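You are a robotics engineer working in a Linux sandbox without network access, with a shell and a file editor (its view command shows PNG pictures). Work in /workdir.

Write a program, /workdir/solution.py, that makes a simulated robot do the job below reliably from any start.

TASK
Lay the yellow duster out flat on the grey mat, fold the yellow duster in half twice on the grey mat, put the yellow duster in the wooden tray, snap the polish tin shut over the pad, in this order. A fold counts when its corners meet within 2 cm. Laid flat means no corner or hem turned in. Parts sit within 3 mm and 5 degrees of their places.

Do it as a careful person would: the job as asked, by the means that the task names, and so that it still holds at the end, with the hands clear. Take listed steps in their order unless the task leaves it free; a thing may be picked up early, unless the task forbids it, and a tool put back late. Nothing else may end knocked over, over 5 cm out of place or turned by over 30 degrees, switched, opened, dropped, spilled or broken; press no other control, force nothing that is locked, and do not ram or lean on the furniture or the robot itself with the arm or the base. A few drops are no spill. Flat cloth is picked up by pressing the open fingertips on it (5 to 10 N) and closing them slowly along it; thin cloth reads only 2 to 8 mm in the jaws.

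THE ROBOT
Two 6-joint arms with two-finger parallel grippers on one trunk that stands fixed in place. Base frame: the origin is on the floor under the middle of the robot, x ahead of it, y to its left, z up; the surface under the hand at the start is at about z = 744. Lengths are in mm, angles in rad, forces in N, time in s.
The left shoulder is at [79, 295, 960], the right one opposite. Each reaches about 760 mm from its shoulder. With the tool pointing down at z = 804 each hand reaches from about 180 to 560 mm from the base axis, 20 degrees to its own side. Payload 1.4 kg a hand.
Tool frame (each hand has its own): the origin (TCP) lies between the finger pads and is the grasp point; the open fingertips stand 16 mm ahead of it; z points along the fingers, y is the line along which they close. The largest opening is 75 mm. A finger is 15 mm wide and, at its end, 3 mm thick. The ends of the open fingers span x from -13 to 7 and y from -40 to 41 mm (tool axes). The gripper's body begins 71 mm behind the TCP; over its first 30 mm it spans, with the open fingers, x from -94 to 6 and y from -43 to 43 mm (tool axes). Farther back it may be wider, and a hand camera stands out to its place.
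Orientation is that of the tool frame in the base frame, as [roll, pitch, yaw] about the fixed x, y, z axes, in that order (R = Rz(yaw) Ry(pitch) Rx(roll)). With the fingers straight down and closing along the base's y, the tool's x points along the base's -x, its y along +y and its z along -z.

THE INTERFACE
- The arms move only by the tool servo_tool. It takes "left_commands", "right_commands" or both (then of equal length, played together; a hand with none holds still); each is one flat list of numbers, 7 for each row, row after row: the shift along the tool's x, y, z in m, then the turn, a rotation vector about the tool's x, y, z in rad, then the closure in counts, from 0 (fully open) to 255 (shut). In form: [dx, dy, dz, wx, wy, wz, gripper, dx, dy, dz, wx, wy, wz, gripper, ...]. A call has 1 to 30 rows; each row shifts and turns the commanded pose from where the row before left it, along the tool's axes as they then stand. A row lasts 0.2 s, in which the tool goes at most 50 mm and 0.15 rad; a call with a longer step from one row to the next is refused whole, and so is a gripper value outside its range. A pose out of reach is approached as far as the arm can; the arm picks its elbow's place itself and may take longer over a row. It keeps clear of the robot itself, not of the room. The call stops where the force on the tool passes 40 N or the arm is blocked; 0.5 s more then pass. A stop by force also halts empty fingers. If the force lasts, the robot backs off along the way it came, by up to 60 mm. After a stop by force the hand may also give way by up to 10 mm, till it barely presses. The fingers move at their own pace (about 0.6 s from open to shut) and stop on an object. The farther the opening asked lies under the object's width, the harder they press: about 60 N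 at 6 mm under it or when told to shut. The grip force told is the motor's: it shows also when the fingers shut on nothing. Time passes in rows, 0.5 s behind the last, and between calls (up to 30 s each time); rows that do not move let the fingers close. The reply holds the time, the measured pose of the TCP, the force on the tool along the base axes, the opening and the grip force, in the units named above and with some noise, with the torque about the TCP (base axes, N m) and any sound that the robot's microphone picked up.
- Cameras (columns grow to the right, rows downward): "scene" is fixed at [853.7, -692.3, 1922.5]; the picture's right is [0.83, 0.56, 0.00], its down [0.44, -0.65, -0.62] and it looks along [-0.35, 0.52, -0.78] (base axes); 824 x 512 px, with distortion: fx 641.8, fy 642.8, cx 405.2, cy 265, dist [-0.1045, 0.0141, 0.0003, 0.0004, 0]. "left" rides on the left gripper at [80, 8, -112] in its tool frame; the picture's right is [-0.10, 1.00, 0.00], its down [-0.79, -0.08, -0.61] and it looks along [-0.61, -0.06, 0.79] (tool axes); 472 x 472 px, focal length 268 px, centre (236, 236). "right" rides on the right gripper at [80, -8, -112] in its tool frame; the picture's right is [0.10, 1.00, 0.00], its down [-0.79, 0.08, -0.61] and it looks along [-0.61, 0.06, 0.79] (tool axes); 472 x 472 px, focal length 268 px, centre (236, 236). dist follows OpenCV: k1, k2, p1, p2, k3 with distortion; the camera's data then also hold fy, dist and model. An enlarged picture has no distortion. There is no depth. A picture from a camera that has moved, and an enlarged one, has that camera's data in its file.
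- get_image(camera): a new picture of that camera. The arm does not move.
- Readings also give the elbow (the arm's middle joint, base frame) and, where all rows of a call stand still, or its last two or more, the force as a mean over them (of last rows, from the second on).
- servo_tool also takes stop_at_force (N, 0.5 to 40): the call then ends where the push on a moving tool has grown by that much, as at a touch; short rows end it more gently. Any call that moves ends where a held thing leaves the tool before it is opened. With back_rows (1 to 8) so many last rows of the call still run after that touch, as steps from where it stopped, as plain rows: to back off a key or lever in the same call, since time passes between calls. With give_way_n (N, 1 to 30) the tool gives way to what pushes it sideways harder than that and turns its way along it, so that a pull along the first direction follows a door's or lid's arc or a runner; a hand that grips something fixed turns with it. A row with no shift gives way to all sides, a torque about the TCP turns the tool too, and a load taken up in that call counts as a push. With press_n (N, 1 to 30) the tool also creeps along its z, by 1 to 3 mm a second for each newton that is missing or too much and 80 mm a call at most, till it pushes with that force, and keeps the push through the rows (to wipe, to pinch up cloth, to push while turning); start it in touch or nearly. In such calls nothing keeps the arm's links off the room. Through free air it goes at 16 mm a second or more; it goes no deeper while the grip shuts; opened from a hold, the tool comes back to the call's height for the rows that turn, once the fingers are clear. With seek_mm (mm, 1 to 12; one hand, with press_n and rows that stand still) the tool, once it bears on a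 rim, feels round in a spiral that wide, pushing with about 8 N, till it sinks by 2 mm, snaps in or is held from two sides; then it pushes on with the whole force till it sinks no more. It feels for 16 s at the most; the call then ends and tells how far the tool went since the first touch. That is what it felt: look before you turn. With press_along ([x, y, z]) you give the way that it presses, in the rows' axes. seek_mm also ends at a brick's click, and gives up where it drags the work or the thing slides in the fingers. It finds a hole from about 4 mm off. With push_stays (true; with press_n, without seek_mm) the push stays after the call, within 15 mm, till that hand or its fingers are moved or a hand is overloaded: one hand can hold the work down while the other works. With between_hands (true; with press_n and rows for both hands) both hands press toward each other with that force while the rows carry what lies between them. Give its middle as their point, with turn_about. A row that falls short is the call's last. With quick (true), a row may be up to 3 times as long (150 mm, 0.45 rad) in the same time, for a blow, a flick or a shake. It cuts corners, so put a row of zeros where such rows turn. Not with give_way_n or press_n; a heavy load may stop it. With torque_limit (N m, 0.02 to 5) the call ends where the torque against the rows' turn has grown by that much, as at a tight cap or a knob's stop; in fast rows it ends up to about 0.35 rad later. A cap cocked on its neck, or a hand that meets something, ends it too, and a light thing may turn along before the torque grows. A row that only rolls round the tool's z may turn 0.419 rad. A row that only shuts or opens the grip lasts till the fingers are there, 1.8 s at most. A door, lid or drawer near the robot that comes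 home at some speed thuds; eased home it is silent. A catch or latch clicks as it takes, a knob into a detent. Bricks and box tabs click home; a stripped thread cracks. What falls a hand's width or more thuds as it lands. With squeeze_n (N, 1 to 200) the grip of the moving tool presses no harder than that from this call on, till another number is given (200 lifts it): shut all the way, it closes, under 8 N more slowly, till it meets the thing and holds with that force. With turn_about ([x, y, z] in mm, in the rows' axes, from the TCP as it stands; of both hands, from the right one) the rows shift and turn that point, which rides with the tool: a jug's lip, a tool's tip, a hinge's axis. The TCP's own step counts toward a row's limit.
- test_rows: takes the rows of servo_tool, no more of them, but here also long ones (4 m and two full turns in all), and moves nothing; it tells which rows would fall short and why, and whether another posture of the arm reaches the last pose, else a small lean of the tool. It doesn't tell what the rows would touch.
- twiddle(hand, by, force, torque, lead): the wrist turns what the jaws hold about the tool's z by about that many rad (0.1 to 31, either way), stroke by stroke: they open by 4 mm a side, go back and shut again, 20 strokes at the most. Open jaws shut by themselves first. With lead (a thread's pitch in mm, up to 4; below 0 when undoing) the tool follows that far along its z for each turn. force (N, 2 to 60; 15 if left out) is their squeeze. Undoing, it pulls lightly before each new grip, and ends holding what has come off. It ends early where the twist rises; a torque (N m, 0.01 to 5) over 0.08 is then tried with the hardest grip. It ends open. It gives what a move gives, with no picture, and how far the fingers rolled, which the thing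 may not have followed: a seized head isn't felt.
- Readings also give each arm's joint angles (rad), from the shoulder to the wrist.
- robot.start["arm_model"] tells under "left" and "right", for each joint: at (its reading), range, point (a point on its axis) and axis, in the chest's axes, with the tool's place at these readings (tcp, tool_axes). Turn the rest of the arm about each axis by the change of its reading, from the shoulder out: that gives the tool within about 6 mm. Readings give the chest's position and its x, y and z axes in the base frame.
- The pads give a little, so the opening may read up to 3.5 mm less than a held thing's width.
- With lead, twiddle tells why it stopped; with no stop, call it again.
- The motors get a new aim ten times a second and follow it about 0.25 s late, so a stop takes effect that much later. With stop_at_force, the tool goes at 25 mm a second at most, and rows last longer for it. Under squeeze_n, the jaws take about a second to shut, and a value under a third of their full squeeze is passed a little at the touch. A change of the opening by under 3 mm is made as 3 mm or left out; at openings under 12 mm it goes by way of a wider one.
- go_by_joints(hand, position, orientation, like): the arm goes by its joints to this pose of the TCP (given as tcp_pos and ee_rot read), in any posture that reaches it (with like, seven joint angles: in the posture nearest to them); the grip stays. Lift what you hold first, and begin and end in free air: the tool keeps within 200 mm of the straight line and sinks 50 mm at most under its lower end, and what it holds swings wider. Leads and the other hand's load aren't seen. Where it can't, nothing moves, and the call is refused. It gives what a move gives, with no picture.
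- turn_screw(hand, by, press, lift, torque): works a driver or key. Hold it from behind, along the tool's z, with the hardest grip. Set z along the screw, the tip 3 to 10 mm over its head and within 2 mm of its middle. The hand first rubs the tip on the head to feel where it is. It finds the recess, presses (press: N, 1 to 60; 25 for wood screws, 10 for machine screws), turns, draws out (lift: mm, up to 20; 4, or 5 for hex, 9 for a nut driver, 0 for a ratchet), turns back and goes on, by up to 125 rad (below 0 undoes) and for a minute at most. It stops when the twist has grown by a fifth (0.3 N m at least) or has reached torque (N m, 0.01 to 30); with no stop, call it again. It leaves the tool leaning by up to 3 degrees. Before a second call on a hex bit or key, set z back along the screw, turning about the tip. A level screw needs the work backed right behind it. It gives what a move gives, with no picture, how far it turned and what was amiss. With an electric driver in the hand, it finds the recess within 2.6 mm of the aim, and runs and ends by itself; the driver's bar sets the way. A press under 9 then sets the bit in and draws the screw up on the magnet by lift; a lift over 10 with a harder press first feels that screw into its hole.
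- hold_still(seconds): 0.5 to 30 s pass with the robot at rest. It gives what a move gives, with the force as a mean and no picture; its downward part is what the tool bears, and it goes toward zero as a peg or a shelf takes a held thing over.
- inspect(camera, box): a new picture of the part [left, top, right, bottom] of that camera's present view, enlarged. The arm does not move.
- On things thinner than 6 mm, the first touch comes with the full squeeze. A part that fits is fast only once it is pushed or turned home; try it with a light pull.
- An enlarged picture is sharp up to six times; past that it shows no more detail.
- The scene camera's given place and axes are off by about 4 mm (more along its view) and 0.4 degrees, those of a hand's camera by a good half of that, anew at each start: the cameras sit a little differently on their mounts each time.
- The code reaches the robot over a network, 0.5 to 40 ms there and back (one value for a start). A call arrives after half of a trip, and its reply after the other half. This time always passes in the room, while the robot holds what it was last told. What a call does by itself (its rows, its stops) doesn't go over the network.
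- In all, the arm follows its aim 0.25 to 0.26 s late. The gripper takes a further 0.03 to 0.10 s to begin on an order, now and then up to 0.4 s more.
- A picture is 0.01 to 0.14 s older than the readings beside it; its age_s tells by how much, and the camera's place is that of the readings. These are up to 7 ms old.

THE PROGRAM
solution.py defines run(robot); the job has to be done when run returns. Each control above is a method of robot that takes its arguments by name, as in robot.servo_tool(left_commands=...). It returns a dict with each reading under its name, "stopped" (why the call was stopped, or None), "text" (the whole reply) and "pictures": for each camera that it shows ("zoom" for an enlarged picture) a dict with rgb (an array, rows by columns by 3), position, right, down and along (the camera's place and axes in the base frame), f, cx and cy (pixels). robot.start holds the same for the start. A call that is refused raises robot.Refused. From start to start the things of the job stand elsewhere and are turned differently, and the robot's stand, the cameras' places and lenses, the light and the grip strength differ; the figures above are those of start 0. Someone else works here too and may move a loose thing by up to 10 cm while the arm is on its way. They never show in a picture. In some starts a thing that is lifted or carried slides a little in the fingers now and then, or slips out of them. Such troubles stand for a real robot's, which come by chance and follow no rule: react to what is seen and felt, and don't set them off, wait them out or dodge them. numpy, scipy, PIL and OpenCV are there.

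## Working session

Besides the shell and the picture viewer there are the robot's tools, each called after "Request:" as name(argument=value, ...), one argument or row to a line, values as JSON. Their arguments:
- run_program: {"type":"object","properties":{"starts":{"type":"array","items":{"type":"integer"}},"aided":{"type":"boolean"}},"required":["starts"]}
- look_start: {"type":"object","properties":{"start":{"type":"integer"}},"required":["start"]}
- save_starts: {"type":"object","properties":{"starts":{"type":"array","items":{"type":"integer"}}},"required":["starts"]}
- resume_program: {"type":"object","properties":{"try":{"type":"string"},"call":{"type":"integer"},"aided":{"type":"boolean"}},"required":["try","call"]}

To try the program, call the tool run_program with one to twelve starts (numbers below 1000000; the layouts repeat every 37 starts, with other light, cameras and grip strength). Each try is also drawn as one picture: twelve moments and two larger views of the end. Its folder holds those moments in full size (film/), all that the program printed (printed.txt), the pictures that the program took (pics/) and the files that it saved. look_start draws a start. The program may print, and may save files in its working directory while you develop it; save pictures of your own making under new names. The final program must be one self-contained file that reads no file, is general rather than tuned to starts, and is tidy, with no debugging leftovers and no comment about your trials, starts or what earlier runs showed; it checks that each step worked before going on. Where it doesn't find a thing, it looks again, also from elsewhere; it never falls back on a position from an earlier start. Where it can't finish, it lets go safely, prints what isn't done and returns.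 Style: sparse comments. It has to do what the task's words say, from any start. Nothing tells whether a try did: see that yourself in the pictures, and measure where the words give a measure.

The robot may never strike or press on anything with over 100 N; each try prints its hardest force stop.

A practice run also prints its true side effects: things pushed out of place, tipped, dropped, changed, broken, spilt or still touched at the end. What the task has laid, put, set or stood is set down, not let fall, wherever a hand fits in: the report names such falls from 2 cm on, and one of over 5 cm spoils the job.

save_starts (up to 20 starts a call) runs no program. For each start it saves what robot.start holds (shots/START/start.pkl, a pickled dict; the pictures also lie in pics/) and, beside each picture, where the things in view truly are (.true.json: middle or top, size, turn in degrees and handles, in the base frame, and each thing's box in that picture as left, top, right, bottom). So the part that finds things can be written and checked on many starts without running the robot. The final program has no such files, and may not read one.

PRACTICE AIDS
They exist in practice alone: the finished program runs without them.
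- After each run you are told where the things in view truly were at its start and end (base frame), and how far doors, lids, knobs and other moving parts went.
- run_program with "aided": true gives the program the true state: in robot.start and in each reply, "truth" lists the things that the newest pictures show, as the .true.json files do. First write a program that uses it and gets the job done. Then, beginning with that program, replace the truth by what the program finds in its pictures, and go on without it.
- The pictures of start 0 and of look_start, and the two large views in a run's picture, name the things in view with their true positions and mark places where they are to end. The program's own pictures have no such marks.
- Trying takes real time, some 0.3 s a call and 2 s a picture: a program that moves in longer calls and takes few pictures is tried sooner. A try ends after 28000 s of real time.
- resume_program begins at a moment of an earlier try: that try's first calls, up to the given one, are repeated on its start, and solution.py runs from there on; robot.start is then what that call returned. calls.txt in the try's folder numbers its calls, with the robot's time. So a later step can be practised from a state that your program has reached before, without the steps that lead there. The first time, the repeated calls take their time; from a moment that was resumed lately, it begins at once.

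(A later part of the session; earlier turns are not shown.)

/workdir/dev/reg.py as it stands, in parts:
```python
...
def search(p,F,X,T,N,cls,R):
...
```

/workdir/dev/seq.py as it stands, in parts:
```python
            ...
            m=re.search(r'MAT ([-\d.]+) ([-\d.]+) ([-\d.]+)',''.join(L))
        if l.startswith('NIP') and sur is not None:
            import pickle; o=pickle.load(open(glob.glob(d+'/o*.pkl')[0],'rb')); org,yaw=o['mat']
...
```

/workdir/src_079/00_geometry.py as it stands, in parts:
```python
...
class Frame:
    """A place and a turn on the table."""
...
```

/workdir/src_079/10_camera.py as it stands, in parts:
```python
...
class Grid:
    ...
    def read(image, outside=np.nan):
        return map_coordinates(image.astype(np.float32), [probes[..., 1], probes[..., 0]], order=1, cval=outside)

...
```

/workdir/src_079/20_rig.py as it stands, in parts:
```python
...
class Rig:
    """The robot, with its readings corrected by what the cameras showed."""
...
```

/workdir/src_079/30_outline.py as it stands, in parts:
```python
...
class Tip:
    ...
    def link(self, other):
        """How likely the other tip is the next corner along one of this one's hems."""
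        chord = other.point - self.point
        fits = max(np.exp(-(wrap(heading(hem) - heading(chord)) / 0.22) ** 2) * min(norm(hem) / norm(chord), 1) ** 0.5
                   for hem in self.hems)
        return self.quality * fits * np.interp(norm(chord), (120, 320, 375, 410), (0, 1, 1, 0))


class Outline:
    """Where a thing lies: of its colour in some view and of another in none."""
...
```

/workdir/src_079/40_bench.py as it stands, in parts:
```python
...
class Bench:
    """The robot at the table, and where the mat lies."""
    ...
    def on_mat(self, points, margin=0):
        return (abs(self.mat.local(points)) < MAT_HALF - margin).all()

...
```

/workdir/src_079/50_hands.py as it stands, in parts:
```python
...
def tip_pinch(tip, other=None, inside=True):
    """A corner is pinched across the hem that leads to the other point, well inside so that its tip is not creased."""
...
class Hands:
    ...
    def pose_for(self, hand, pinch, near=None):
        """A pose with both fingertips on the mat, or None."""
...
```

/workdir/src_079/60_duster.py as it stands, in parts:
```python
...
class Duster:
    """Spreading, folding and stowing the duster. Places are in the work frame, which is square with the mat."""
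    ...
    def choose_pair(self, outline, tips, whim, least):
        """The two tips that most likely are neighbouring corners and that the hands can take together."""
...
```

View /workdir/view/a.jpg

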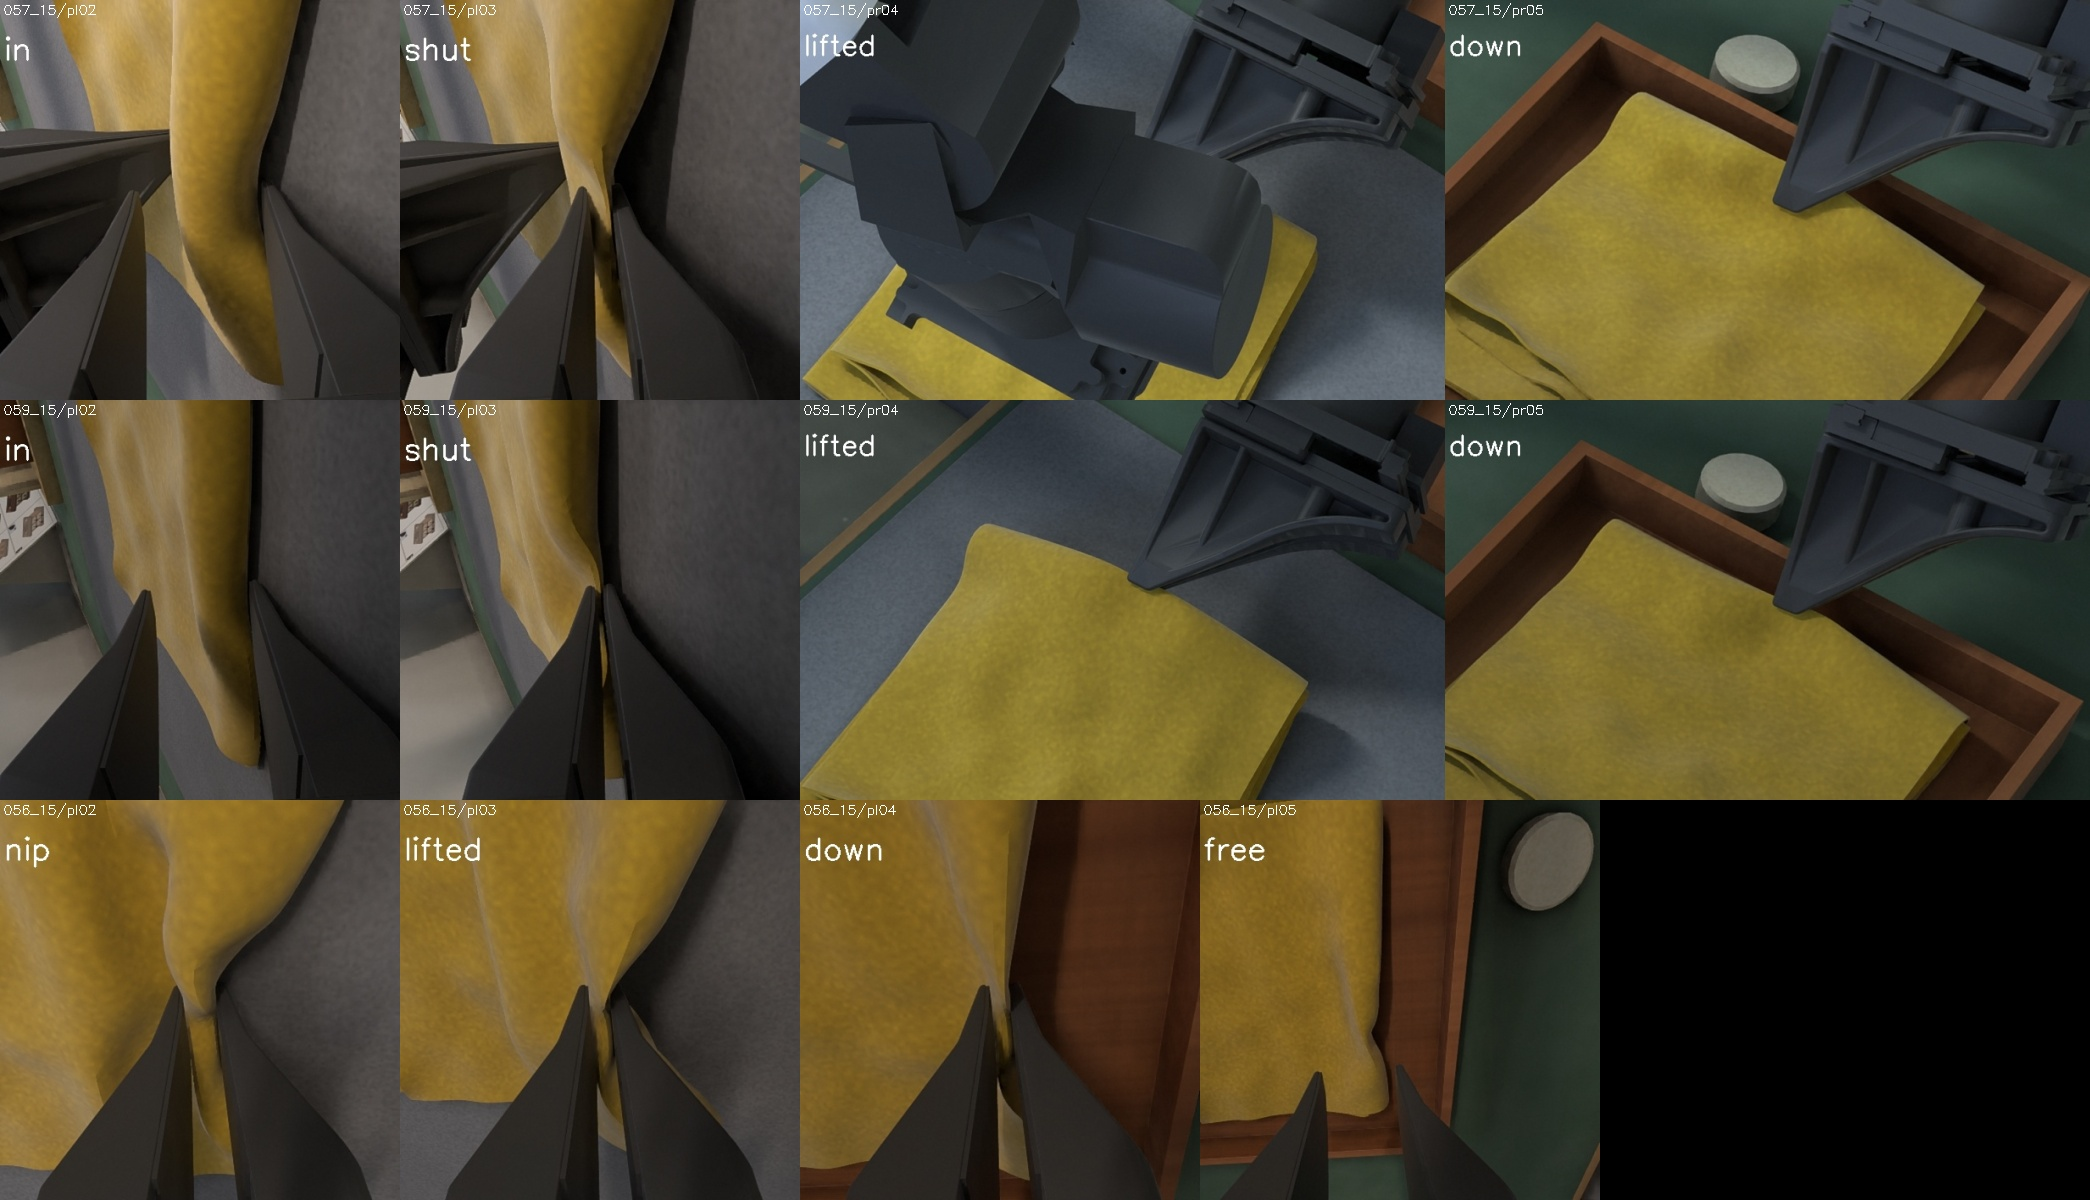

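```bash
cd /workdir; sed -i "s/if l.startswith('NIP') and sur is not None:/if l.startswith('NIP') and ' at ' in l and sur is not None:/" dev/seq.py; rm view/a.jpg; python3 dev/seq.py 079 165 -10 111 120 130 146 138
```

```text
(no output)
```

View /workdir/view/a.jpg

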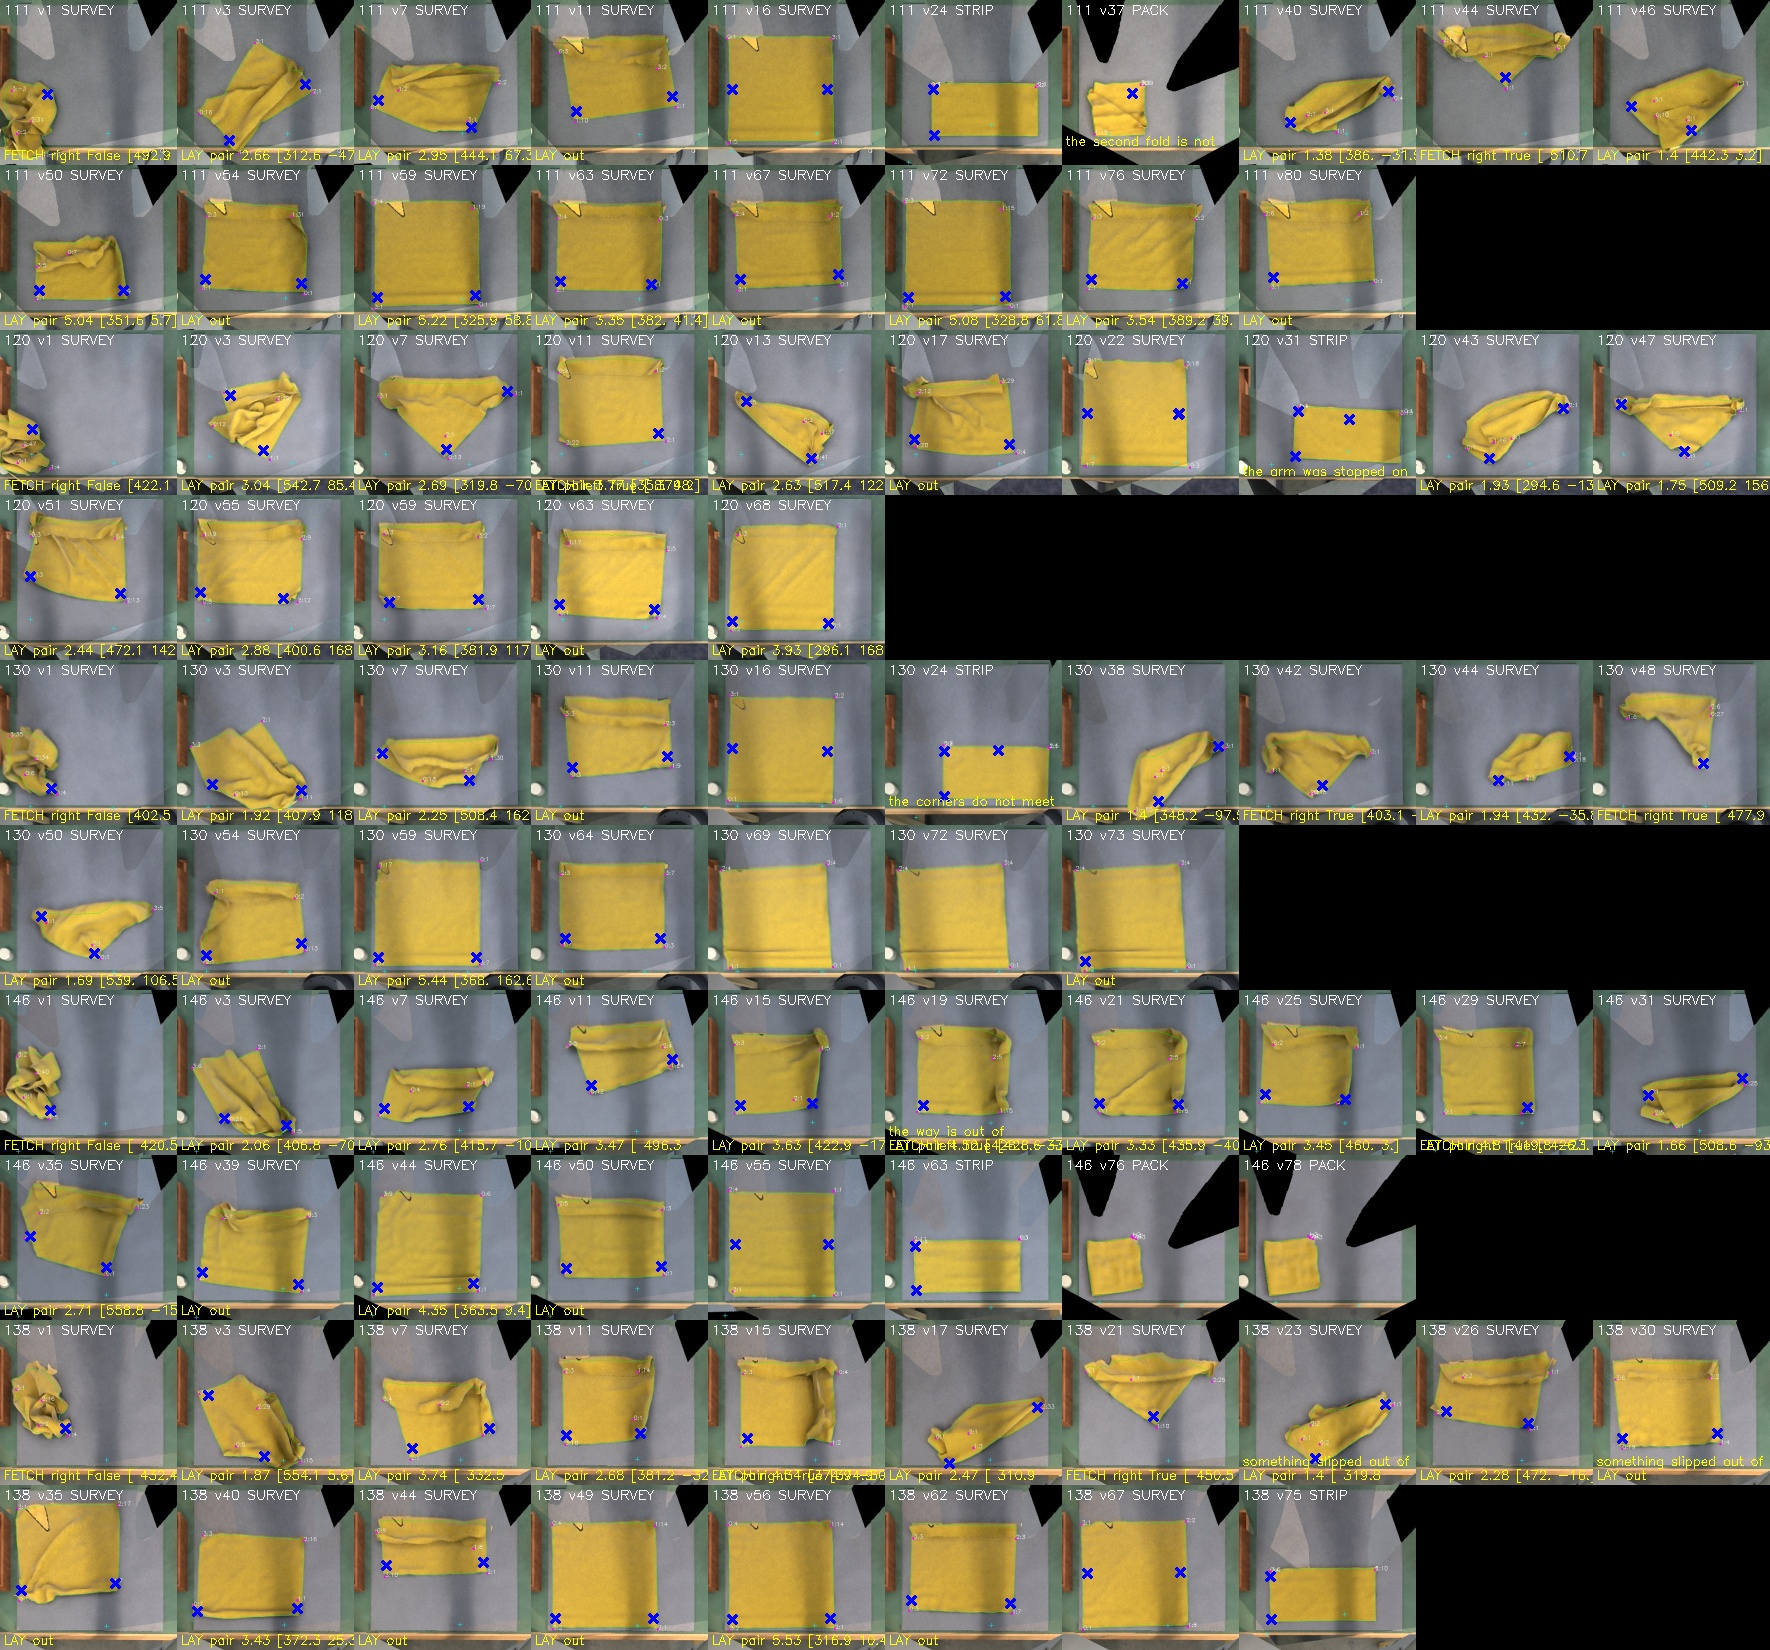

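```bash
cd /workdir; cat dev/lib.py; cat src/40_bench.py; ls runs/079_start111/o4*.pkl
```

```text
import glob,pickle,json,time,sys,os
for _f in sorted(glob.glob('/workdir/src/*.py')): exec(compile(open(_f).read(),_f,'exec'))
np.set_printoptions(linewidth=200,suppress=True,precision=1)
def truth(s): return {x['name']+('_t' if 'top' in x else ''):x for x in json.load(open(f'/workdir/shots/{s}/pics/000_scene.true.json'))['things']}
def shot(s): return pickle.load(open(f'/workdir/shots/{s}/start.pkl','rb'))
# ---------------------------------------------------------------- the workplace

ARM_SPREAD = vec(*[0.03] * 6, *[6] * 3, *[0.004] * 3, *[2] * 3)
PARKED = {LEFT: (vec(330, 330, 1040), tool(0, 0.2), OPEN), RIGHT: (vec(330, -330, 1040), tool(0, 0.2), OPEN)}
STAY = (None, None, None)


class Bench:
    """The robot at the table, and where the mat lies."""

    def __init__(self, robot):
        self.rig = Rig(robot)
        self.mat = self.work = None
        self.usual = {}

    def find_mat(self):
        rig = self.rig
        for attempt in range(3):
            view = rig.masked(View(rig.picture(SCENE)), SCENE)
            rough = rough_mat(view)

            def model(x):
                return [(view.moved(turn(x[:3]), view.position, x[3:6]), Frame(rough.origin + x[6:8], rough.yaw + x[8]))]

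            fit, support = fit_to_rim(model, vec(*[0.005] * 3, *[4] * 3, 30, 30, 0.1), (14, 6, 3), 0.5)
            if support >= 25:
                rig.scene_error, self.mat = fit[:6], model(fit)[0][1]
                rig.mat, self.work = self.mat, Frame((0, 0), self.mat.yaw)
                return
            rig.go({hand: (tip + [-70, 0, 60 * attempt], R, grip) for hand, (tip, R, grip) in PARKED.items()})
        raise Setback('the grey mat is not in sight')

    def calibrate(self):
        """Learns how each arm's readings are off, from several views of the mat's edges."""
        rig = self.rig
        tours = {LEFT: [(170, 200, 300, 0.4), (-20, 250, 240, -0.3), (60, 330, 380, 0.2), (100, 150, 400, -0.3)],
                 RIGHT: [(170, -190, 300, -0.3), (-80, -220, 240, 0.4), (130, 130, 330, 0.0), (60, -150, 420, 0.2)]}
        seen = {hand: [] for hand in HANDS}
        for stops in zip(*tours.values()):
            goals = {}
            for hand, (x, y, height, swing) in zip(tours, stops):
                target = at(self.mat.world((x, y)), MAT_Z)
                goals[hand] = (*rig.viewpoint(hand, target, height, bearing(hand, target) + swing), OPEN)
            rig.move(goals, rest=1)
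            for hand in HANDS:
                seen[hand].append((rig.masked(View(rig.picture(hand)), hand), rig.reading(hand)))
        for hand in HANDS:
            def model(x):
                return [(rig.corrected(view, hand, reading, x), self.mat) for view, reading in seen[hand]]

            errors, support = fit_to_rim(model, ARM_SPREAD, (36, 16, 6, 3), 0.7)
            note('calibrated', hand, np.degrees(errors[:6]), errors[6:9], np.degrees(errors[9:12]), errors[12:], support)
            if support < 80:
                raise Setback("the mat's edges are not in sight")
            rig.errors[hand] = self.usual[hand] = errors

    def sighted(self, hand):
        """The hand's view; the mat's edges in it tell how the arm is off in this posture."""
        rig = self.rig
        view, reading = View(rig.picture(hand)), rig.reading(hand)
        view.hidden = rig.masked(rig.corrected(view, hand, reading, rig.errors[hand]), hand).hidden

        def errors(change):
            return self.usual[hand] + np.r_[change, np.zeros(6)]

        change, support = fit_to_rim(lambda x: [(rig.corrected(view, hand, reading, errors(x)), self.mat)],
                                     vec(*[0.008] * 6, *[2] * 3), (12, 4), 0.7)
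        rig.errors[hand] = self.usual[hand] #dev
        before = rig.pose(hand) #dev
        rig.errors[hand] = errors(change * (support >= 20))
        note('  sighted', hand, support, rig.tip(hand) - before[0], 57.3 * before[1] @ turn_between(before[1], rig.pose(hand)[1]))
        return rig.corrected(view, hand, reading, rig.errors[hand])

    def on_mat(self, points, margin=0):
        return (abs(self.mat.local(points)) < MAT_HALF - margin).all()

    def clears(self, tip, R):
        """Whether the hand keeps off the mat and off what stands beside it."""
        parts = tip + (np.vstack([PALM, box((-100, 10), (-66, 66), (-101, -200)), HAND_CAMERA]) - TIP) @ R.T
        side = self.mat.local(parts)[:, 1]
        return (parts[:, 2] - MAT_Z > np.select([side > MAT_HALF[1] + 15, side < -MAT_HALF[1] - 55], [36, 155], 12)).all()

    def overlook(self, hand, point, height=420):
        target = at(point, MAT_Z)
        return (*self.rig.viewpoint(hand, target, height, bearing(hand, target) / 2), OPEN)

    def scene_view(self, xs=(-300, 300), ys=(-290, 520)):
        corners = [at(self.mat.world(corner), MAT_Z) for corner in itertools.product(xs, ys)]
        return self.rig.look(SCENE, self.rig.window(self.rig.scene, corners))

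    def peering(self, hand, frame, target):
        """A pose for a close, slanting view of the target from the frame's right and, if possible, its far side."""
        for ahead, azimuth, aside in itertools.product(np.arange(-0.4, 0.9, 0.15), (1.9, 1.55, 1.2, 0.85), (0, -0.25, 0.25)):
            R, sight = tool(frame.yaw + azimuth), unit(at(ahead * frame.x + 0.55 * frame.y, -1))
            seen = R @ unit(vec(-0.22, aside, 1))
            R = turn(unit(np.cross(seen, sight)) * np.arccos(seen @ sight)) @ R
            tip = target - 235 * sight - R @ (EYE - TIP)
            if self.rig.fits(hand, tip, R, 0.08) and self.clears(tip, R):
                note('PEERING', hand, float(ahead), azimuth, aside)
                return tip, R, OPEN
        raise Setback('the arm cannot look there')

    def press(self, hand, goal=STAY, rows=5, force=8, **options):
        """Presses straight down while the rows run."""
        down = [round(float(v), 3) for v in -UP @ self.rig.pose(hand)[1]]
        return self.rig.move({hand: goal}, rows=rows, press_n=force, press_along=down, **options)

    def touch(self, hand, force=8):
        """Sinks until the fingertips bear on something, and tells at what height."""
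        for _ in range(4):
            before = self.rig.tip(hand)[2]
            self.press(hand, force=force)
            if self.rig.force(hand)[2] > force / 2 or abs(self.rig.tip(hand)[2] - before) < 1:
                break
        return self.rig.tip(hand)[2]

    def park(self, hands=HANDS):
        rig = self.rig
        rig.go({hand: [(at(rig.tip(hand), max(rig.tip(hand)[2], 900)), None, None), PARKED[hand]] for hand in hands})


runs/079_start111/o40.pkl
runs/079_start111/o41.pkl
runs/079_start111/o43.pkl
runs/079_start111/o44.pkl
runs/079_start111/o45.pkl
runs/079_start111/o46.pkl
runs/079_start111/o47.pkl
runs/079_start111/o49.pkl
```

```bash
cd /workdir; cat > dev/cp.py <<'E'
exec(open('/workdir/dev/lib.py').read())
import re
def note(*a): print('   ',*a)
def load(d,n):
    o=pickle.load(open(f"{d}/o{n:02d}.pkl",'rb')); ol=Outline.__new__(Outline); ol.rim,ol.sure=o['rim'],o['sure']
    ol.area=np.unpackbits(o['mask']).sum()*4.; ol.centre=ol.rim.mean(0)
    b=Bench.__new__(Bench); r=b.rig=Rig.__new__(Rig); c=list(eval(open(d+'/calib.txt').read()).values())[0]
    r.errors={h:np.array(c[h]) for h in HANDS}; r.mat=b.mat=Frame(*o['mat']); b.work=Frame((0,0),b.mat.yaw)
    return Duster(b),ol,np.array(o['truth']['own_corners'])
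if __name__=='__main__':
  for a in sys.argv[1:]:
    run,s,n=a.split(':'); du,ol,C=load(f'runs/{run}_start{s}',int(n)); print(a,C.astype(int).tolist(),'sure',ol.sure.mean().round(2))
    tips=[t for t in ol.tips() if du.bench.on_mat(t.point+15*t.inward,(4,6))]
    for t in tips:
        if t.angle<2.7: print('  tip',t.point,round(t.angle,2),round(t.quality,2),[bool(du.hands.pose_for(h,tip_pinch(t))) for h in HANDS],[round(t.link(u),2) for u in tips if u.angle<2.7])
    du.choose_pair(ol,tips,0,0)
E
python3 dev/cp.py 079:111:44 079:138:21 079:130:42 079:130:48 079:120:47; grep -c "^FETCH.*True" runs/07[589]_start*/log.txt | grep -v ":0" | tr '\n' ' '
```

```text
079:111:44 [[637, -351, 745], [501, -176, 745], [664, 36, 745], [611, -105, 745]] sure 1.0
runs/075_start32/log.txt:1 runs/075_start34/log.txt:2 runs/075_start38/log.txt:1 runs/075_start41/log.txt:1 runs/075_start43/log.txt:1 runs/075_start53/log.txt:1 runs/075_start66/log.txt:1 runs/078_start103/log.txt:1 runs/078_start104/log.txt:1 runs/078_start106/log.txt:4 runs/078_start75/log.txt:2 runs/078_start81/log.txt:2 runs/078_start83/log.txt:1 runs/078_start90/log.txt:1 runs/078_start98/log.txt:2 runs/078_start99/log.txt:2 runs/079_start111/log.txt:1 runs/079_start112/log.txt:1 runs/079_start113/log.txt:1 runs/079_start120/log.txt:1 runs/079_start121/log.txt:3 runs/079_start130/log.txt:2 runs/079_start135/log.txt:1 runs/079_start138/log.txt:2 runs/079_start146/log.txt:2 Traceback (most recent call last):
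  File "/workdir/dev/cp.py", line 15, in <module>
    if t.angle<2.7: print('  tip',t.point,round(t.angle,2),round(t.quality,2),[bool(du.hands.pose_for(h,tip_pinch(t))) for h in HANDS],[round(t.link(u),2) for u in tips if u.angle<2.7])
                                                                                                                                              ~~~~~~^^^
  File "/workdir/src/30_outline.py", line 46, in link
    fits = max(np.exp(-(wrap(heading(hem) - heading(chord)) / 0.22) ** 2) * min(norm(hem) / norm(chord), 1) ** 0.5
               for hem in self.hems)
  File "/workdir/src/30_outline.py", line 46, in <genexpr>
    fits = max(np.exp(-(wrap(heading(hem) - heading(chord)) / 0.22) ** 2) * min(norm(hem) / norm(chord), 1) ** 0.5
                                                                                ~~~~~~~~~~^~~~~~~~~~~~~
ZeroDivisionError: float division by zero
```

```bash
cd /workdir; sed -i 's/for u in tips if u.angle<2.7\]/if u is not t else 0 for u in tips if u.angle<2.7]/' dev/cp.py; python3 dev/cp.py 079:111:44 079:138:21 079:130:42 079:130:48 079:120:47
```

```text
079:111:44 [[637, -351, 745], [501, -176, 745], [664, 36, 745], [611, -105, 745]] sure 1.0
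  tip [ 648.2 -374.5] 1.05 0.45 [False, True] [0, np.float64(0.0), np.float64(0.0), np.float64(0.0), np.float64(0.0), np.float64(0.0), np.float64(0.0)]
  tip [ 510.7 -178.3] 1.59 1.0 [False, True] [np.float64(0.28), 0, np.float64(0.56), np.float64(0.1), np.float64(0.47), np.float64(0.23), np.float64(0.44)]
  tip [697.4  27.9] 1.23 0.41 [False, False] [np.float64(0.01), np.float64(0.0), 0, np.float64(0.01), np.float64(0.0), np.float64(0.0), np.float64(0.08)]
  tip [ 605.1 -333.9] 2.38 0.07 [False, True] [np.float64(0.0), np.float64(0.0), np.float64(0.01), 0, np.float64(0.02), np.float64(0.03), np.float64(0.0)]
  tip [659.1  35.2] 2.07 0.16 [False, False] [np.float64(0.0), np.float64(0.02), np.float64(0.0), np.float64(0.0), 0, np.float64(0.0), np.float64(0.0)]
  tip [615.1  -3.9] 2.38 0.06 [False, True] [np.float64(0.01), np.float64(0.0), np.float64(0.0), np.float64(0.02), np.float64(0.0), 0, np.float64(0.0)]
  tip [ 672.1 -344.5] 2.35 0.08 [False, True] [np.float64(0.0), np.float64(0.0), np.float64(0.04), np.float64(0.0), np.float64(0.02), np.float64(0.0), 0]
079:138:21 [[624, 0, 745], [436, -239, 754], [593, -429, 769], [599, -154, 745]] sure 1.0
  tip [ 615.2 -419.5] 0.39 0.45 [False, True] [0, np.float64(0.0), np.float64(0.0), np.float64(0.01), np.float64(0.0), np.float64(0.05)]
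  tip [639.   -1.2] 0.69 0.45 [False, False] [np.float64(0.0), 0, np.float64(0.01), np.float64(0.16), np.float64(0.1), np.float64(0.0)]
  tip [ 450.5 -242.3] 1.79 0.62 [False, True] [np.float64(0.25), np.float64(0.18), 0, np.float64(0.0), np.float64(0.35), np.float64(0.21)]
  tip [ 685.9 -253.5] 2.34 0.08 [False, False] [np.float64(0.01), np.float64(0.04), np.float64(0.0), 0, np.float64(0.0), np.float64(0.02)]
  tip [ 640.2 -388.8] 2.48 0.04 [False, True] [np.float64(0.0), np.float64(0.0), np.float64(0.0), np.float64(0.0), 0, np.float64(0.0)]
  tip [604.2 -21. ] 2.64 0.0 [False, True] [np.float64(0.0), np.float64(0.0), np.float64(0.0), np.float64(0.0), np.float64(0.0), 0]
079:130:42 [[390, -20, 762], [466, 123, 745], [389, -9, 745], [527, -215, 745]] sure 1.0
  tip [ 527.2 -211.2] 0.68 0.45 [False, True] [0, np.float64(0.01), np.float64(0.0), np.float64(0.05), np.float64(0.0), np.float64(0.02), np.float64(0.0)]
  tip [469.1 134.5] 1.84 0.37 [True, True] [np.float64(0.04), 0, np.float64(0.0), np.float64(0.0), np.float64(0.01), np.float64(0.02), np.float64(0.0)]
  tip [541.1 146.6] 1.89 0.29 [True, False] [np.float64(0.0), np.float64(0.0), 0, np.float64(0.0), np.float64(0.0), np.float64(0.0), np.float64(0.0)]
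  tip [379.6 -13.5] 2.28 0.1 [True, True] [np.float64(0.03), np.float64(0.02), np.float64(0.03), 0, np.float64(0.01), np.float64(0.0), np.float64(0.0)]
  tip [ 572.7 -187.1] 2.17 0.13 [False, True] [np.float64(0.0), np.float64(0.01), np.float64(0.07), np.float64(0.0), 0, np.float64(0.0), np.float64(0.09)]
  tip [403.1 -59.7] 2.65 0.0 [True, True] [np.float64(0.0), np.float64(0.0), np.float64(0.0), np.float64(0.0), np.float64(0.0), 0, np.float64(0.0)]
  tip [561.  107.8] 2.65 0.0 [True, False] [np.float64(0.0), np.float64(0.0), np.float64(0.0), np.float64(0.0), np.float64(0.0), np.float64(0.0), 0]
    LAY pair 1.51 [469.1 134.5] [ 527.2 -211.2] q 0.37148322633625463 0.45 links 0.040882084318630975 0.009452534128462522 True
079:130:48 [[655, -168, 771], [645, 117, 750], [680, -168, 750], [479, -119, 755]] sure 1.0
  tip [ 477.9 -136.8] 0.61 0.45 [True, True] [0, np.float64(0.12), np.float64(0.0), np.float64(0.09), np.float64(0.0)]
  tip [659.8 129.2] 0.75 0.45 [False, False] [np.float64(0.07), 0, np.float64(0.0), np.float64(0.0), np.float64(0.1)]
  tip [ 713.7 -184.3] 1.5 0.65 [False, False] [np.float64(0.36), np.float64(0.02), 0, np.float64(0.07), np.float64(0.28)]
  tip [696.3 120.1] 1.7 0.27 [False, False] [np.float64(0.0), np.float64(0.0), np.float64(0.16), 0, np.float64(0.0)]
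  tip [ 508.7 -157. ] 2.34 0.08 [True, True] [np.float64(0.0), np.float64(0.0), np.float64(0.03), np.float64(0.0), 0]
079:120:47 [[508, 153, 752], [394, -24, 753], [474, -256, 745], [318, -78, 745]] sure 1.0
  tip [509.2 156.4] 0.76 0.45 [True, False] [0, np.float64(0.0), np.float64(0.13), np.float64(0.0)]
  tip [ 504.5 -268.9] 0.73 0.45 [False, True] [np.float64(0.0), 0, np.float64(0.03), np.float64(0.01)]
  tip [323.8 -70.6] 2.11 0.15 [True, True] [np.float64(0.05), np.float64(0.04), 0, np.float64(0.04)]
  tip [477.6 132.6] 2.43 0.05 [True, True] [np.float64(0.0), np.float64(0.0), np.float64(0.01), 0]
    LAY pair 1.75 [509.2 156.4] [323.8 -70.6] q 0.45 0.14750061240095463 links 0.13317689752904696 0.0479011890076622 True
```

```bash
cd /workdir; cat > dev/tr.py <<'E'
import glob,re,pickle,numpy as np
for d in sorted(glob.glob('runs/07[589]_start*')):
    L=open(d+'/log.txt').read().split('\n')
    for i,l in enumerate(L):
        if l.startswith('stretch'): span=float(l.split()[1])
        if l.startswith('VIEW'): v=int(l.split()[1])
        if l.startswith('TRAILED') and float(l.split()[1])<235:
            o=pickle.load(open(f'{d}/o{v:02d}.pkl','rb')); k=o['rim'][:,0].argmin()
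            n=[int(x.split()[1]) for x in L[i:] if x.startswith('VIEW')]
            if not n: continue
            p=pickle.load(open(f'{d}/o{n[0]:02d}.pkl','rb')); nxt=[x for x in L[i:] if x.startswith(('LAY','FETCH'))]
            print(d[5:].replace('start',''),'span %d len %d over %d'%(span,float(l.split()[1]),float(l.split()[2])),'sure' if o['sure'][k] else 'HID ','near %d'%o['rim'][k,0],'next %d..%d'%(p['rim'][:,0].min(),p['rim'][:,0].max()),' '.join(nxt[0].split()[:3]) if nxt else '')
E
python3 dev/tr.py | grep HID; python3 dev/tr.py | grep -c sure;  python3 dev/tr.py | grep sure | grep -c FETCH
```

```text
075_32 span 237 len 172 over -34 HID  near 447 next 327..574 LAY pair 3.79
075_32 span 245 len 131 over -21 HID  near 488 next 326..535 LAY pair 2.26
075_32 span 422 len 113 over -576 HID  near 505 next 311..534 LAY pair 3.81
075_32 span 266 len 135 over -105 HID  near 484 next 360..538 LAY pair 2.16
075_34 span 297 len 218 over -44 HID  near 450 next 437..723 LAY pair 3.11
075_34 span 372 len 108 over -28 HID  near 559 next 370..548 LAY out
075_34 span 211 len 226 over -57 HID  near 441 next 429..701 LAY out
075_38 span 316 len 101 over 5 HID  near 574 next 422..573 LAY pair 2.56
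075_38 span 318 len 217 over -65 HID  near 459 next 463..734 LAY out
075_38 span 409 len 170 over -247 HID  near 506 next 345..663 FETCH right True
075_41 span 325 len 138 over -88 HID  near 483 next 367..555 LAY pair 2.71
075_53 span 415 len 129 over -144 HID  near 544 next 399..592 FETCH right True
075_53 span 300 len 203 over -42 HID  near 471 next 379..661 LAY out
075_56 span 447 len 192 over -126 HID  near 483 next 412..646 LAY pair 2.88
075_66 span 310 len 225 over -27 HID  near 394 next 398..683 LAY out
075_66 span 280 len 208 over -68 HID  near 411 next 329..607 LAY out
078_103 span 397 len 80 over -24 HID  near 539 next 516..709 FETCH right True
078_104 span 424 len 114 over -60 HID  near 504 next 507..691 FETCH right True
078_110 span 431 len 92 over -36 HID  near 527 next 493..692 LAY pair 2.97
078_110 span 280 len 221 over -16 HID  near 398 next 396..680 LAY out
078_75 span 255 len 133 over -17 HID  near 541 next 576..737 FETCH right True
078_78 span 320 len 122 over 5 HID  near 498 next 352..533 LAY pair 2.47
078_78 span 314 len 214 over -62 HID  near 407 next 410..674 LAY out
078_81 span 309 len 82 over 16 HID  near 591 next 412..579 LAY pair 2.82
078_81 span 279 len 148 over -73 HID  near 524 next 481..741 LAY pair 4.32
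078_81 span 334 len 160 over 3 HID  near 513 next 376..608 LAY pair 1.9
078_93 span 370 len 118 over 0 HID  near 555 next 557..761 LAY pair 2.0
078_99 span 416 len 99 over -39 HID  near 528 next 468..668 LAY pair 3.06
078_99 span 293 len 174 over -46 HID  near 453 next 431..681 LAY pair 3.0
078_99 span 413 len 70 over -46 HID  near 557 next 493..726 LAY pair 2.34
078_99 span 363 len 139 over -280 HID  near 488 next 442..679 LAY pair 2.67
079_111 span 330 len 167 over 32 HID  near 460 next 356..578 LAY pair 2.95
079_111 span 337 len 210 over -265 HID  near 417 next 399..674 LAY out
079_111 span 404 len 118 over -112 HID  near 510 next 512..707 FETCH right True
079_112 span 421 len 88 over -12 HID  near 577 next 551..737 FETCH right True
079_112 span 263 len 196 over -30 HID  near 469 next 477..718 LAY pair 3.15
079_120 span 352 len 95 over 18 HID  near 524 next 323..518 LAY pair 1.75
079_121 span 347 len 161 over -107 HID  near 458 next 453..694 LAY out
079_121 span 375 len 178 over -51 HID  near 441 next 448..676 FETCH right True
079_121 span 293 len 165 over -125 HID  near 454 next 458..683 LAY pair 3.45
079_130 span 338 len 90 over 2 HID  near 578 next 411..577 LAY pair 2.25
079_130 span 255 len 192 over -284 HID  near 475 next 477..719 FETCH right True
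079_135 span 442 len 173 over -154 HID  near 446 next 459..661 FETCH right True
079_135 span 386 len 184 over -63 HID  near 435 next 425..685 LAY pair 2.09
079_138 span 399 len 175 over -79 HID  near 450 next 450..686 FETCH right True
079_138 span 356 len 133 over -32 HID  near 492 next 496..680 LAY out
079_146 span 275 len 124 over 21 HID  near 542 next 394..572 LAY pair 2.76
079_146 span 313 len 192 over -113 HID  near 474 next 496..724 LAY pair 3.47
079_146 span 282 len 217 over -18 HID  near 450 next 450..718 LAY pair 3.45
079_146 span 338 len 231 over -34 HID  near 435 next 432..742 LAY pair 2.71
49
11
```

```bash
cd /workdir; cat > dev/ff.py <<'E'
import glob,re,numpy as np
T=lambda l:np.array(eval(re.search(r'(?:TRUE|corners) (\[\[.*?\]\])',l).group(1)),float)
I=lambda a:str(np.round(a).astype(int).tolist()).replace(' ','')
for d in sorted(glob.glob('runs/07[5-9]_start*')+glob.glob('runs/08*_start*')):
    s=None
    for l in open(d+'/log.txt'):
        if l.startswith('FLAT') and 'TRUE' in l:
            F=T(l); m=F[:,:2].mean(0); o=[int(np.argmax((F[:,:2]-m)@q)) for q in ([-1,1],[1,1],[-1,-1],[1,-1])]; s=d[5:].replace('start','')+' z'+I(F[o,2]-744)+' len'+I([F[o[1],0]-F[o[0],0],F[o[3],0]-F[o[2],0]])
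        if s and l.startswith('NIP'): s+=f' {l.split()[1][0]}{l.split()[3]}'
        if s and l.startswith('LOPS'):
            w=l.split(); C=T(l); k=o[:2] if w[1]=='left' else o[2:]
            s+=f' {w[1][0].upper()}({w[2][:3]},{w[3][:3]} in{I(abs(C[k,0]-F[k,0]))})'
        if s and l.startswith('STRIP'): C=T(l); print(s,'=> top-bot',I(C[o[1]]-C[o[0]]),I(C[o[3]]-C[o[2]])); s=None
E
python3 dev/ff.py
```

```text
075_30 z[2,4,1,1] len[352,352] l2.2 r2.0 => top-bot [1,1,3] [0,1,3]
075_32 z[7,7,6,14] len[342,351] l2.2 r2.2 => top-bot [11,2,17] [-11,-2,15]
075_34 z[1,1,3,1] len[354,352] l1.7 r1.7 => top-bot [1,18,0] [27,16,-3]
075_36 z[2,1,2,1] len[354,352] l2.2 r2.6 => top-bot [-2,-5,2] [1,2,2]
075_41 z[1,11,6,4] len[345,356] l2.1 r2.1 => top-bot [-6,-17,10] [2,1,6]
075_43 z[2,1,2,1] len[356,348] l2.2 r2.2 => top-bot [1,-9,4] [-3,-2,11]
075_47 z[1,1,1,4] len[356,352] l2.2 r2.4 => top-bot [0,-6,2] [3,-2,6]
075_53 z[1,16,3,1] len[333,352] l1.9 r2.2 => top-bot [-14,-18,16] [3,2,0]
075_56 z[1,5,1,3] len[357,355] l1.7 r0.0 r2.0 => top-bot [-28,15,5] [2,22,4]
075_56 z[4,2,1,11] len[351,348] l2.0 r2.0 => top-bot [2,-3,4] [-7,4,11]
075_66 z[1,12,1,4] len[342,354] l2.3 r2.1 => top-bot [-12,-12,13] [5,4,3]
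078_104 z[1,8,1,1] len[353,345] l2.2 r2.0 L(139,165 in[16,16]) R(158,163 in[13,11]) l2.0 => top-bot [0,0,2] [1,4,1]
078_110 z[1,1,5,5] len[355,353] l0.0 l1.7 r2.1 L(Non,152 in[32,26]) R(168,156 in[18,14]) => top-bot [44,-23,2] [0,-20,3]
078_78 z[5,17,2,2] len[350,348] l2.0 r2.2 L(Non,158 in[19,13]) R(165,157 in[15,13]) => top-bot [-3,-8,19] [-2,8,4]
078_83 z[1,10,1,1] len[344,350] l2.2 r2.2 L(156,Non in[14,15]) R(160,Non in[15,13]) => top-bot [-8,-14,12] [-1,-3,2]
078_90 z[1,2,1,2] len[353,351] l2.1 r2.1 L(167,157 in[15,14]) R(160,159 in[15,17]) => top-bot [-1,0,3] [5,2,2]
078_93 z[1,13,1,1] len[346,341] l2.2 r2.2 L(166,156 in[13,17]) R(171,153 in[3,15]) r1.9 => top-bot [-5,-7,13] [2,0,4]
078_98 z[1,1,1,9] len[349,348] l0.0 l2.9 r3.1 L(Non,163 in[22,8]) R(162,159 in[11,15]) => top-bot [32,-11,-3] [-2,-7,9]
079_111 z[5,1,1,1] len[356,354] l2.0 r2.0 L(Non,162 in[21,13]) R(163,159 in[17,14]) => top-bot [0,3,5] [-2,6,2]
079_112 z[1,1,1,1] len[354,354] l1.8 r2.1 L(156,157 in[15,19]) R(161,149 in[17,18]) => top-bot [-3,2,0] [-1,10,2]
079_113 z[2,4,1,10] len[354,351] l2.2 r1.9 L(Non,159 in[17,15]) R(160,158 in[17,16]) => top-bot [1,2,7] [0,9,17]
079_114 z[1,13,5,1] len[345,340] l2.0 r2.8 L(133,Non in[21,13]) R(158,158 in[7,17]) => top-bot [24,-26,9] [-2,-16,0]
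079_114 z[2,12,5,1] len[349,352] l1.7 r2.8 L(Non,Non in[22,8]) R(160,159 in[18,16]) => top-bot [21,-25,12] [-2,-10,0]
079_116 z[1,2,1,1] len[355,356] l2.1 r2.1 L(Non,159 in[15,17]) R(166,158 in[17,16]) => top-bot [0,-3,2] [1,0,2]
079_120 z[7,1,3,18] len[355,347] l2.1 r1.9 L(160,163 in[19,15]) R(165,149 in[16,14]) r2.7 => top-bot [-2,-1,3] [-5,14,18]
079_121 z[1,5,1,1] len[354,355] l2.0 r2.3 L(Non,Non in[19,13]) R(140,161 in[39,17]) r2.3 => top-bot [1,6,6] [24,6,0]
079_121 z[9,7,2,6] len[351,357] l2.0 r2.9 L(Non,Non in[17,14]) R(163,162 in[18,16]) => top-bot [0,-3,13] [0,3,7]
079_127 z[2,3,1,1] len[357,351] l2.6 r2.1 L(166,157 in[19,14]) R(163,158 in[15,14]) => top-bot [-1,-4,3] [-1,-2,1]
079_130 z[1,1,6,2] len[356,356] l2.2 r2.2 L(163,157 in[15,15]) R(163,159 in[16,18]) => top-bot [0,-1,2] [1,-2,4]
079_135 z[1,13,1,1] len[355,343] l2.2 r2.0 L(137,162 in[19,16]) R(162,164 in[7,11]) l2.0 => top-bot [0,-4,7] [2,-4,2]
079_138 z[1,1,8,2] len[357,355] l2.0 r2.0 L(Non,157 in[20,13]) R(160,161 in[22,14]) => top-bot [0,-5,1] [0,0,9]
079_146 z[1,4,1,1] len[340,353] l2.2 r3.0 L(163,159 in[22,11]) R(161,Non in[17,15]) => top-bot [10,15,7] [-1,3,2]
```

```bash
cd /workdir; sed -n 1,62p src/00_geometry.py; grep -n "MAT_HALF *=" src/*.py; grep -n "def give_back" -A22 src/70_tin.py
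```

```text
"""Lay out, fold and stow the duster, then snap the polish tin shut over its pad.

Lengths are in mm. A pose is (tip, R): the point between the fingertips and the tool's axes.
"""
import contextlib
import itertools

import cv2
import numpy as np
from scipy.ndimage import gaussian_filter, gaussian_filter1d, map_coordinates
from scipy.optimize import least_squares
from scipy.spatial.transform import Rotation

LEFT, RIGHT = HANDS = ('left', 'right')
SCENE = 'scene'
TABLE_Z, MAT_Z = 740.0, 744.0
MAT_HALF = np.array([240.0, 250.0])
SIDE = 348.0
ARM_BASE = {LEFT: np.array([60.0, 300.0, 960.0]), RIGHT: np.array([60.0, -300.0, 960.0])}
TIP = np.array([0.0, 0.0, 16.0])
UP = np.array([0.0, 0.0, 1.0])
FULL_GAP = 75.0


class Setback(Exception):
    """A step did not work; it may be tried again."""


class DeadEnd(Exception):
    """Further tries are of no use."""


def tried(times, step, recover):
    """Runs a step until it works."""
    for left in reversed(range(times)):
        try:
            return step()
        except Setback as setback:
            note('SETBACK', setback)
            print(f'Setback: {setback}.')
            recover()
            if not left:
                raise


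# ---------------------------------------------------------------- geometry

def vec(*values):
    return np.array(values, float)


def at(point, z):
    return vec(point[0], point[1], z)


def norm(v):
    return float(np.linalg.norm(v))


def unit(v):
    return v / (norm(v) + 1e-9)

src/00_geometry.py:17:MAT_HALF = np.array([240.0, 250.0])
220:    def give_back(self):
221-        """Sets down whatever is still held where it was taken from."""
222-        rig = self.rig
223-        if self.taken_from and rig.gap(LEFT) > 15:
224-            tip, R = self.taken_from
225-            high = max(rig.tip(LEFT)[2], TABLE_Z + 85 * (norm((tip - rig.tip(LEFT))[:2]) > 10))
226-            rig.go({LEFT: [(at(rig.tip(LEFT), high), None, None), (at(tip, high), R, None), (tip + 14 * UP, R, None)]}, step=30)
227-            self.bench.touch(LEFT, 5)
228-            self.release(min(rig.gap(LEFT) + 24, FULL_GAP))
229-        self.taken_from = None
230-        rig.move({LEFT: (at(rig.tip(LEFT), max(rig.tip(LEFT)[2], 860)), None, None)})
231-        self.bench.park([LEFT])
232-
233-
```

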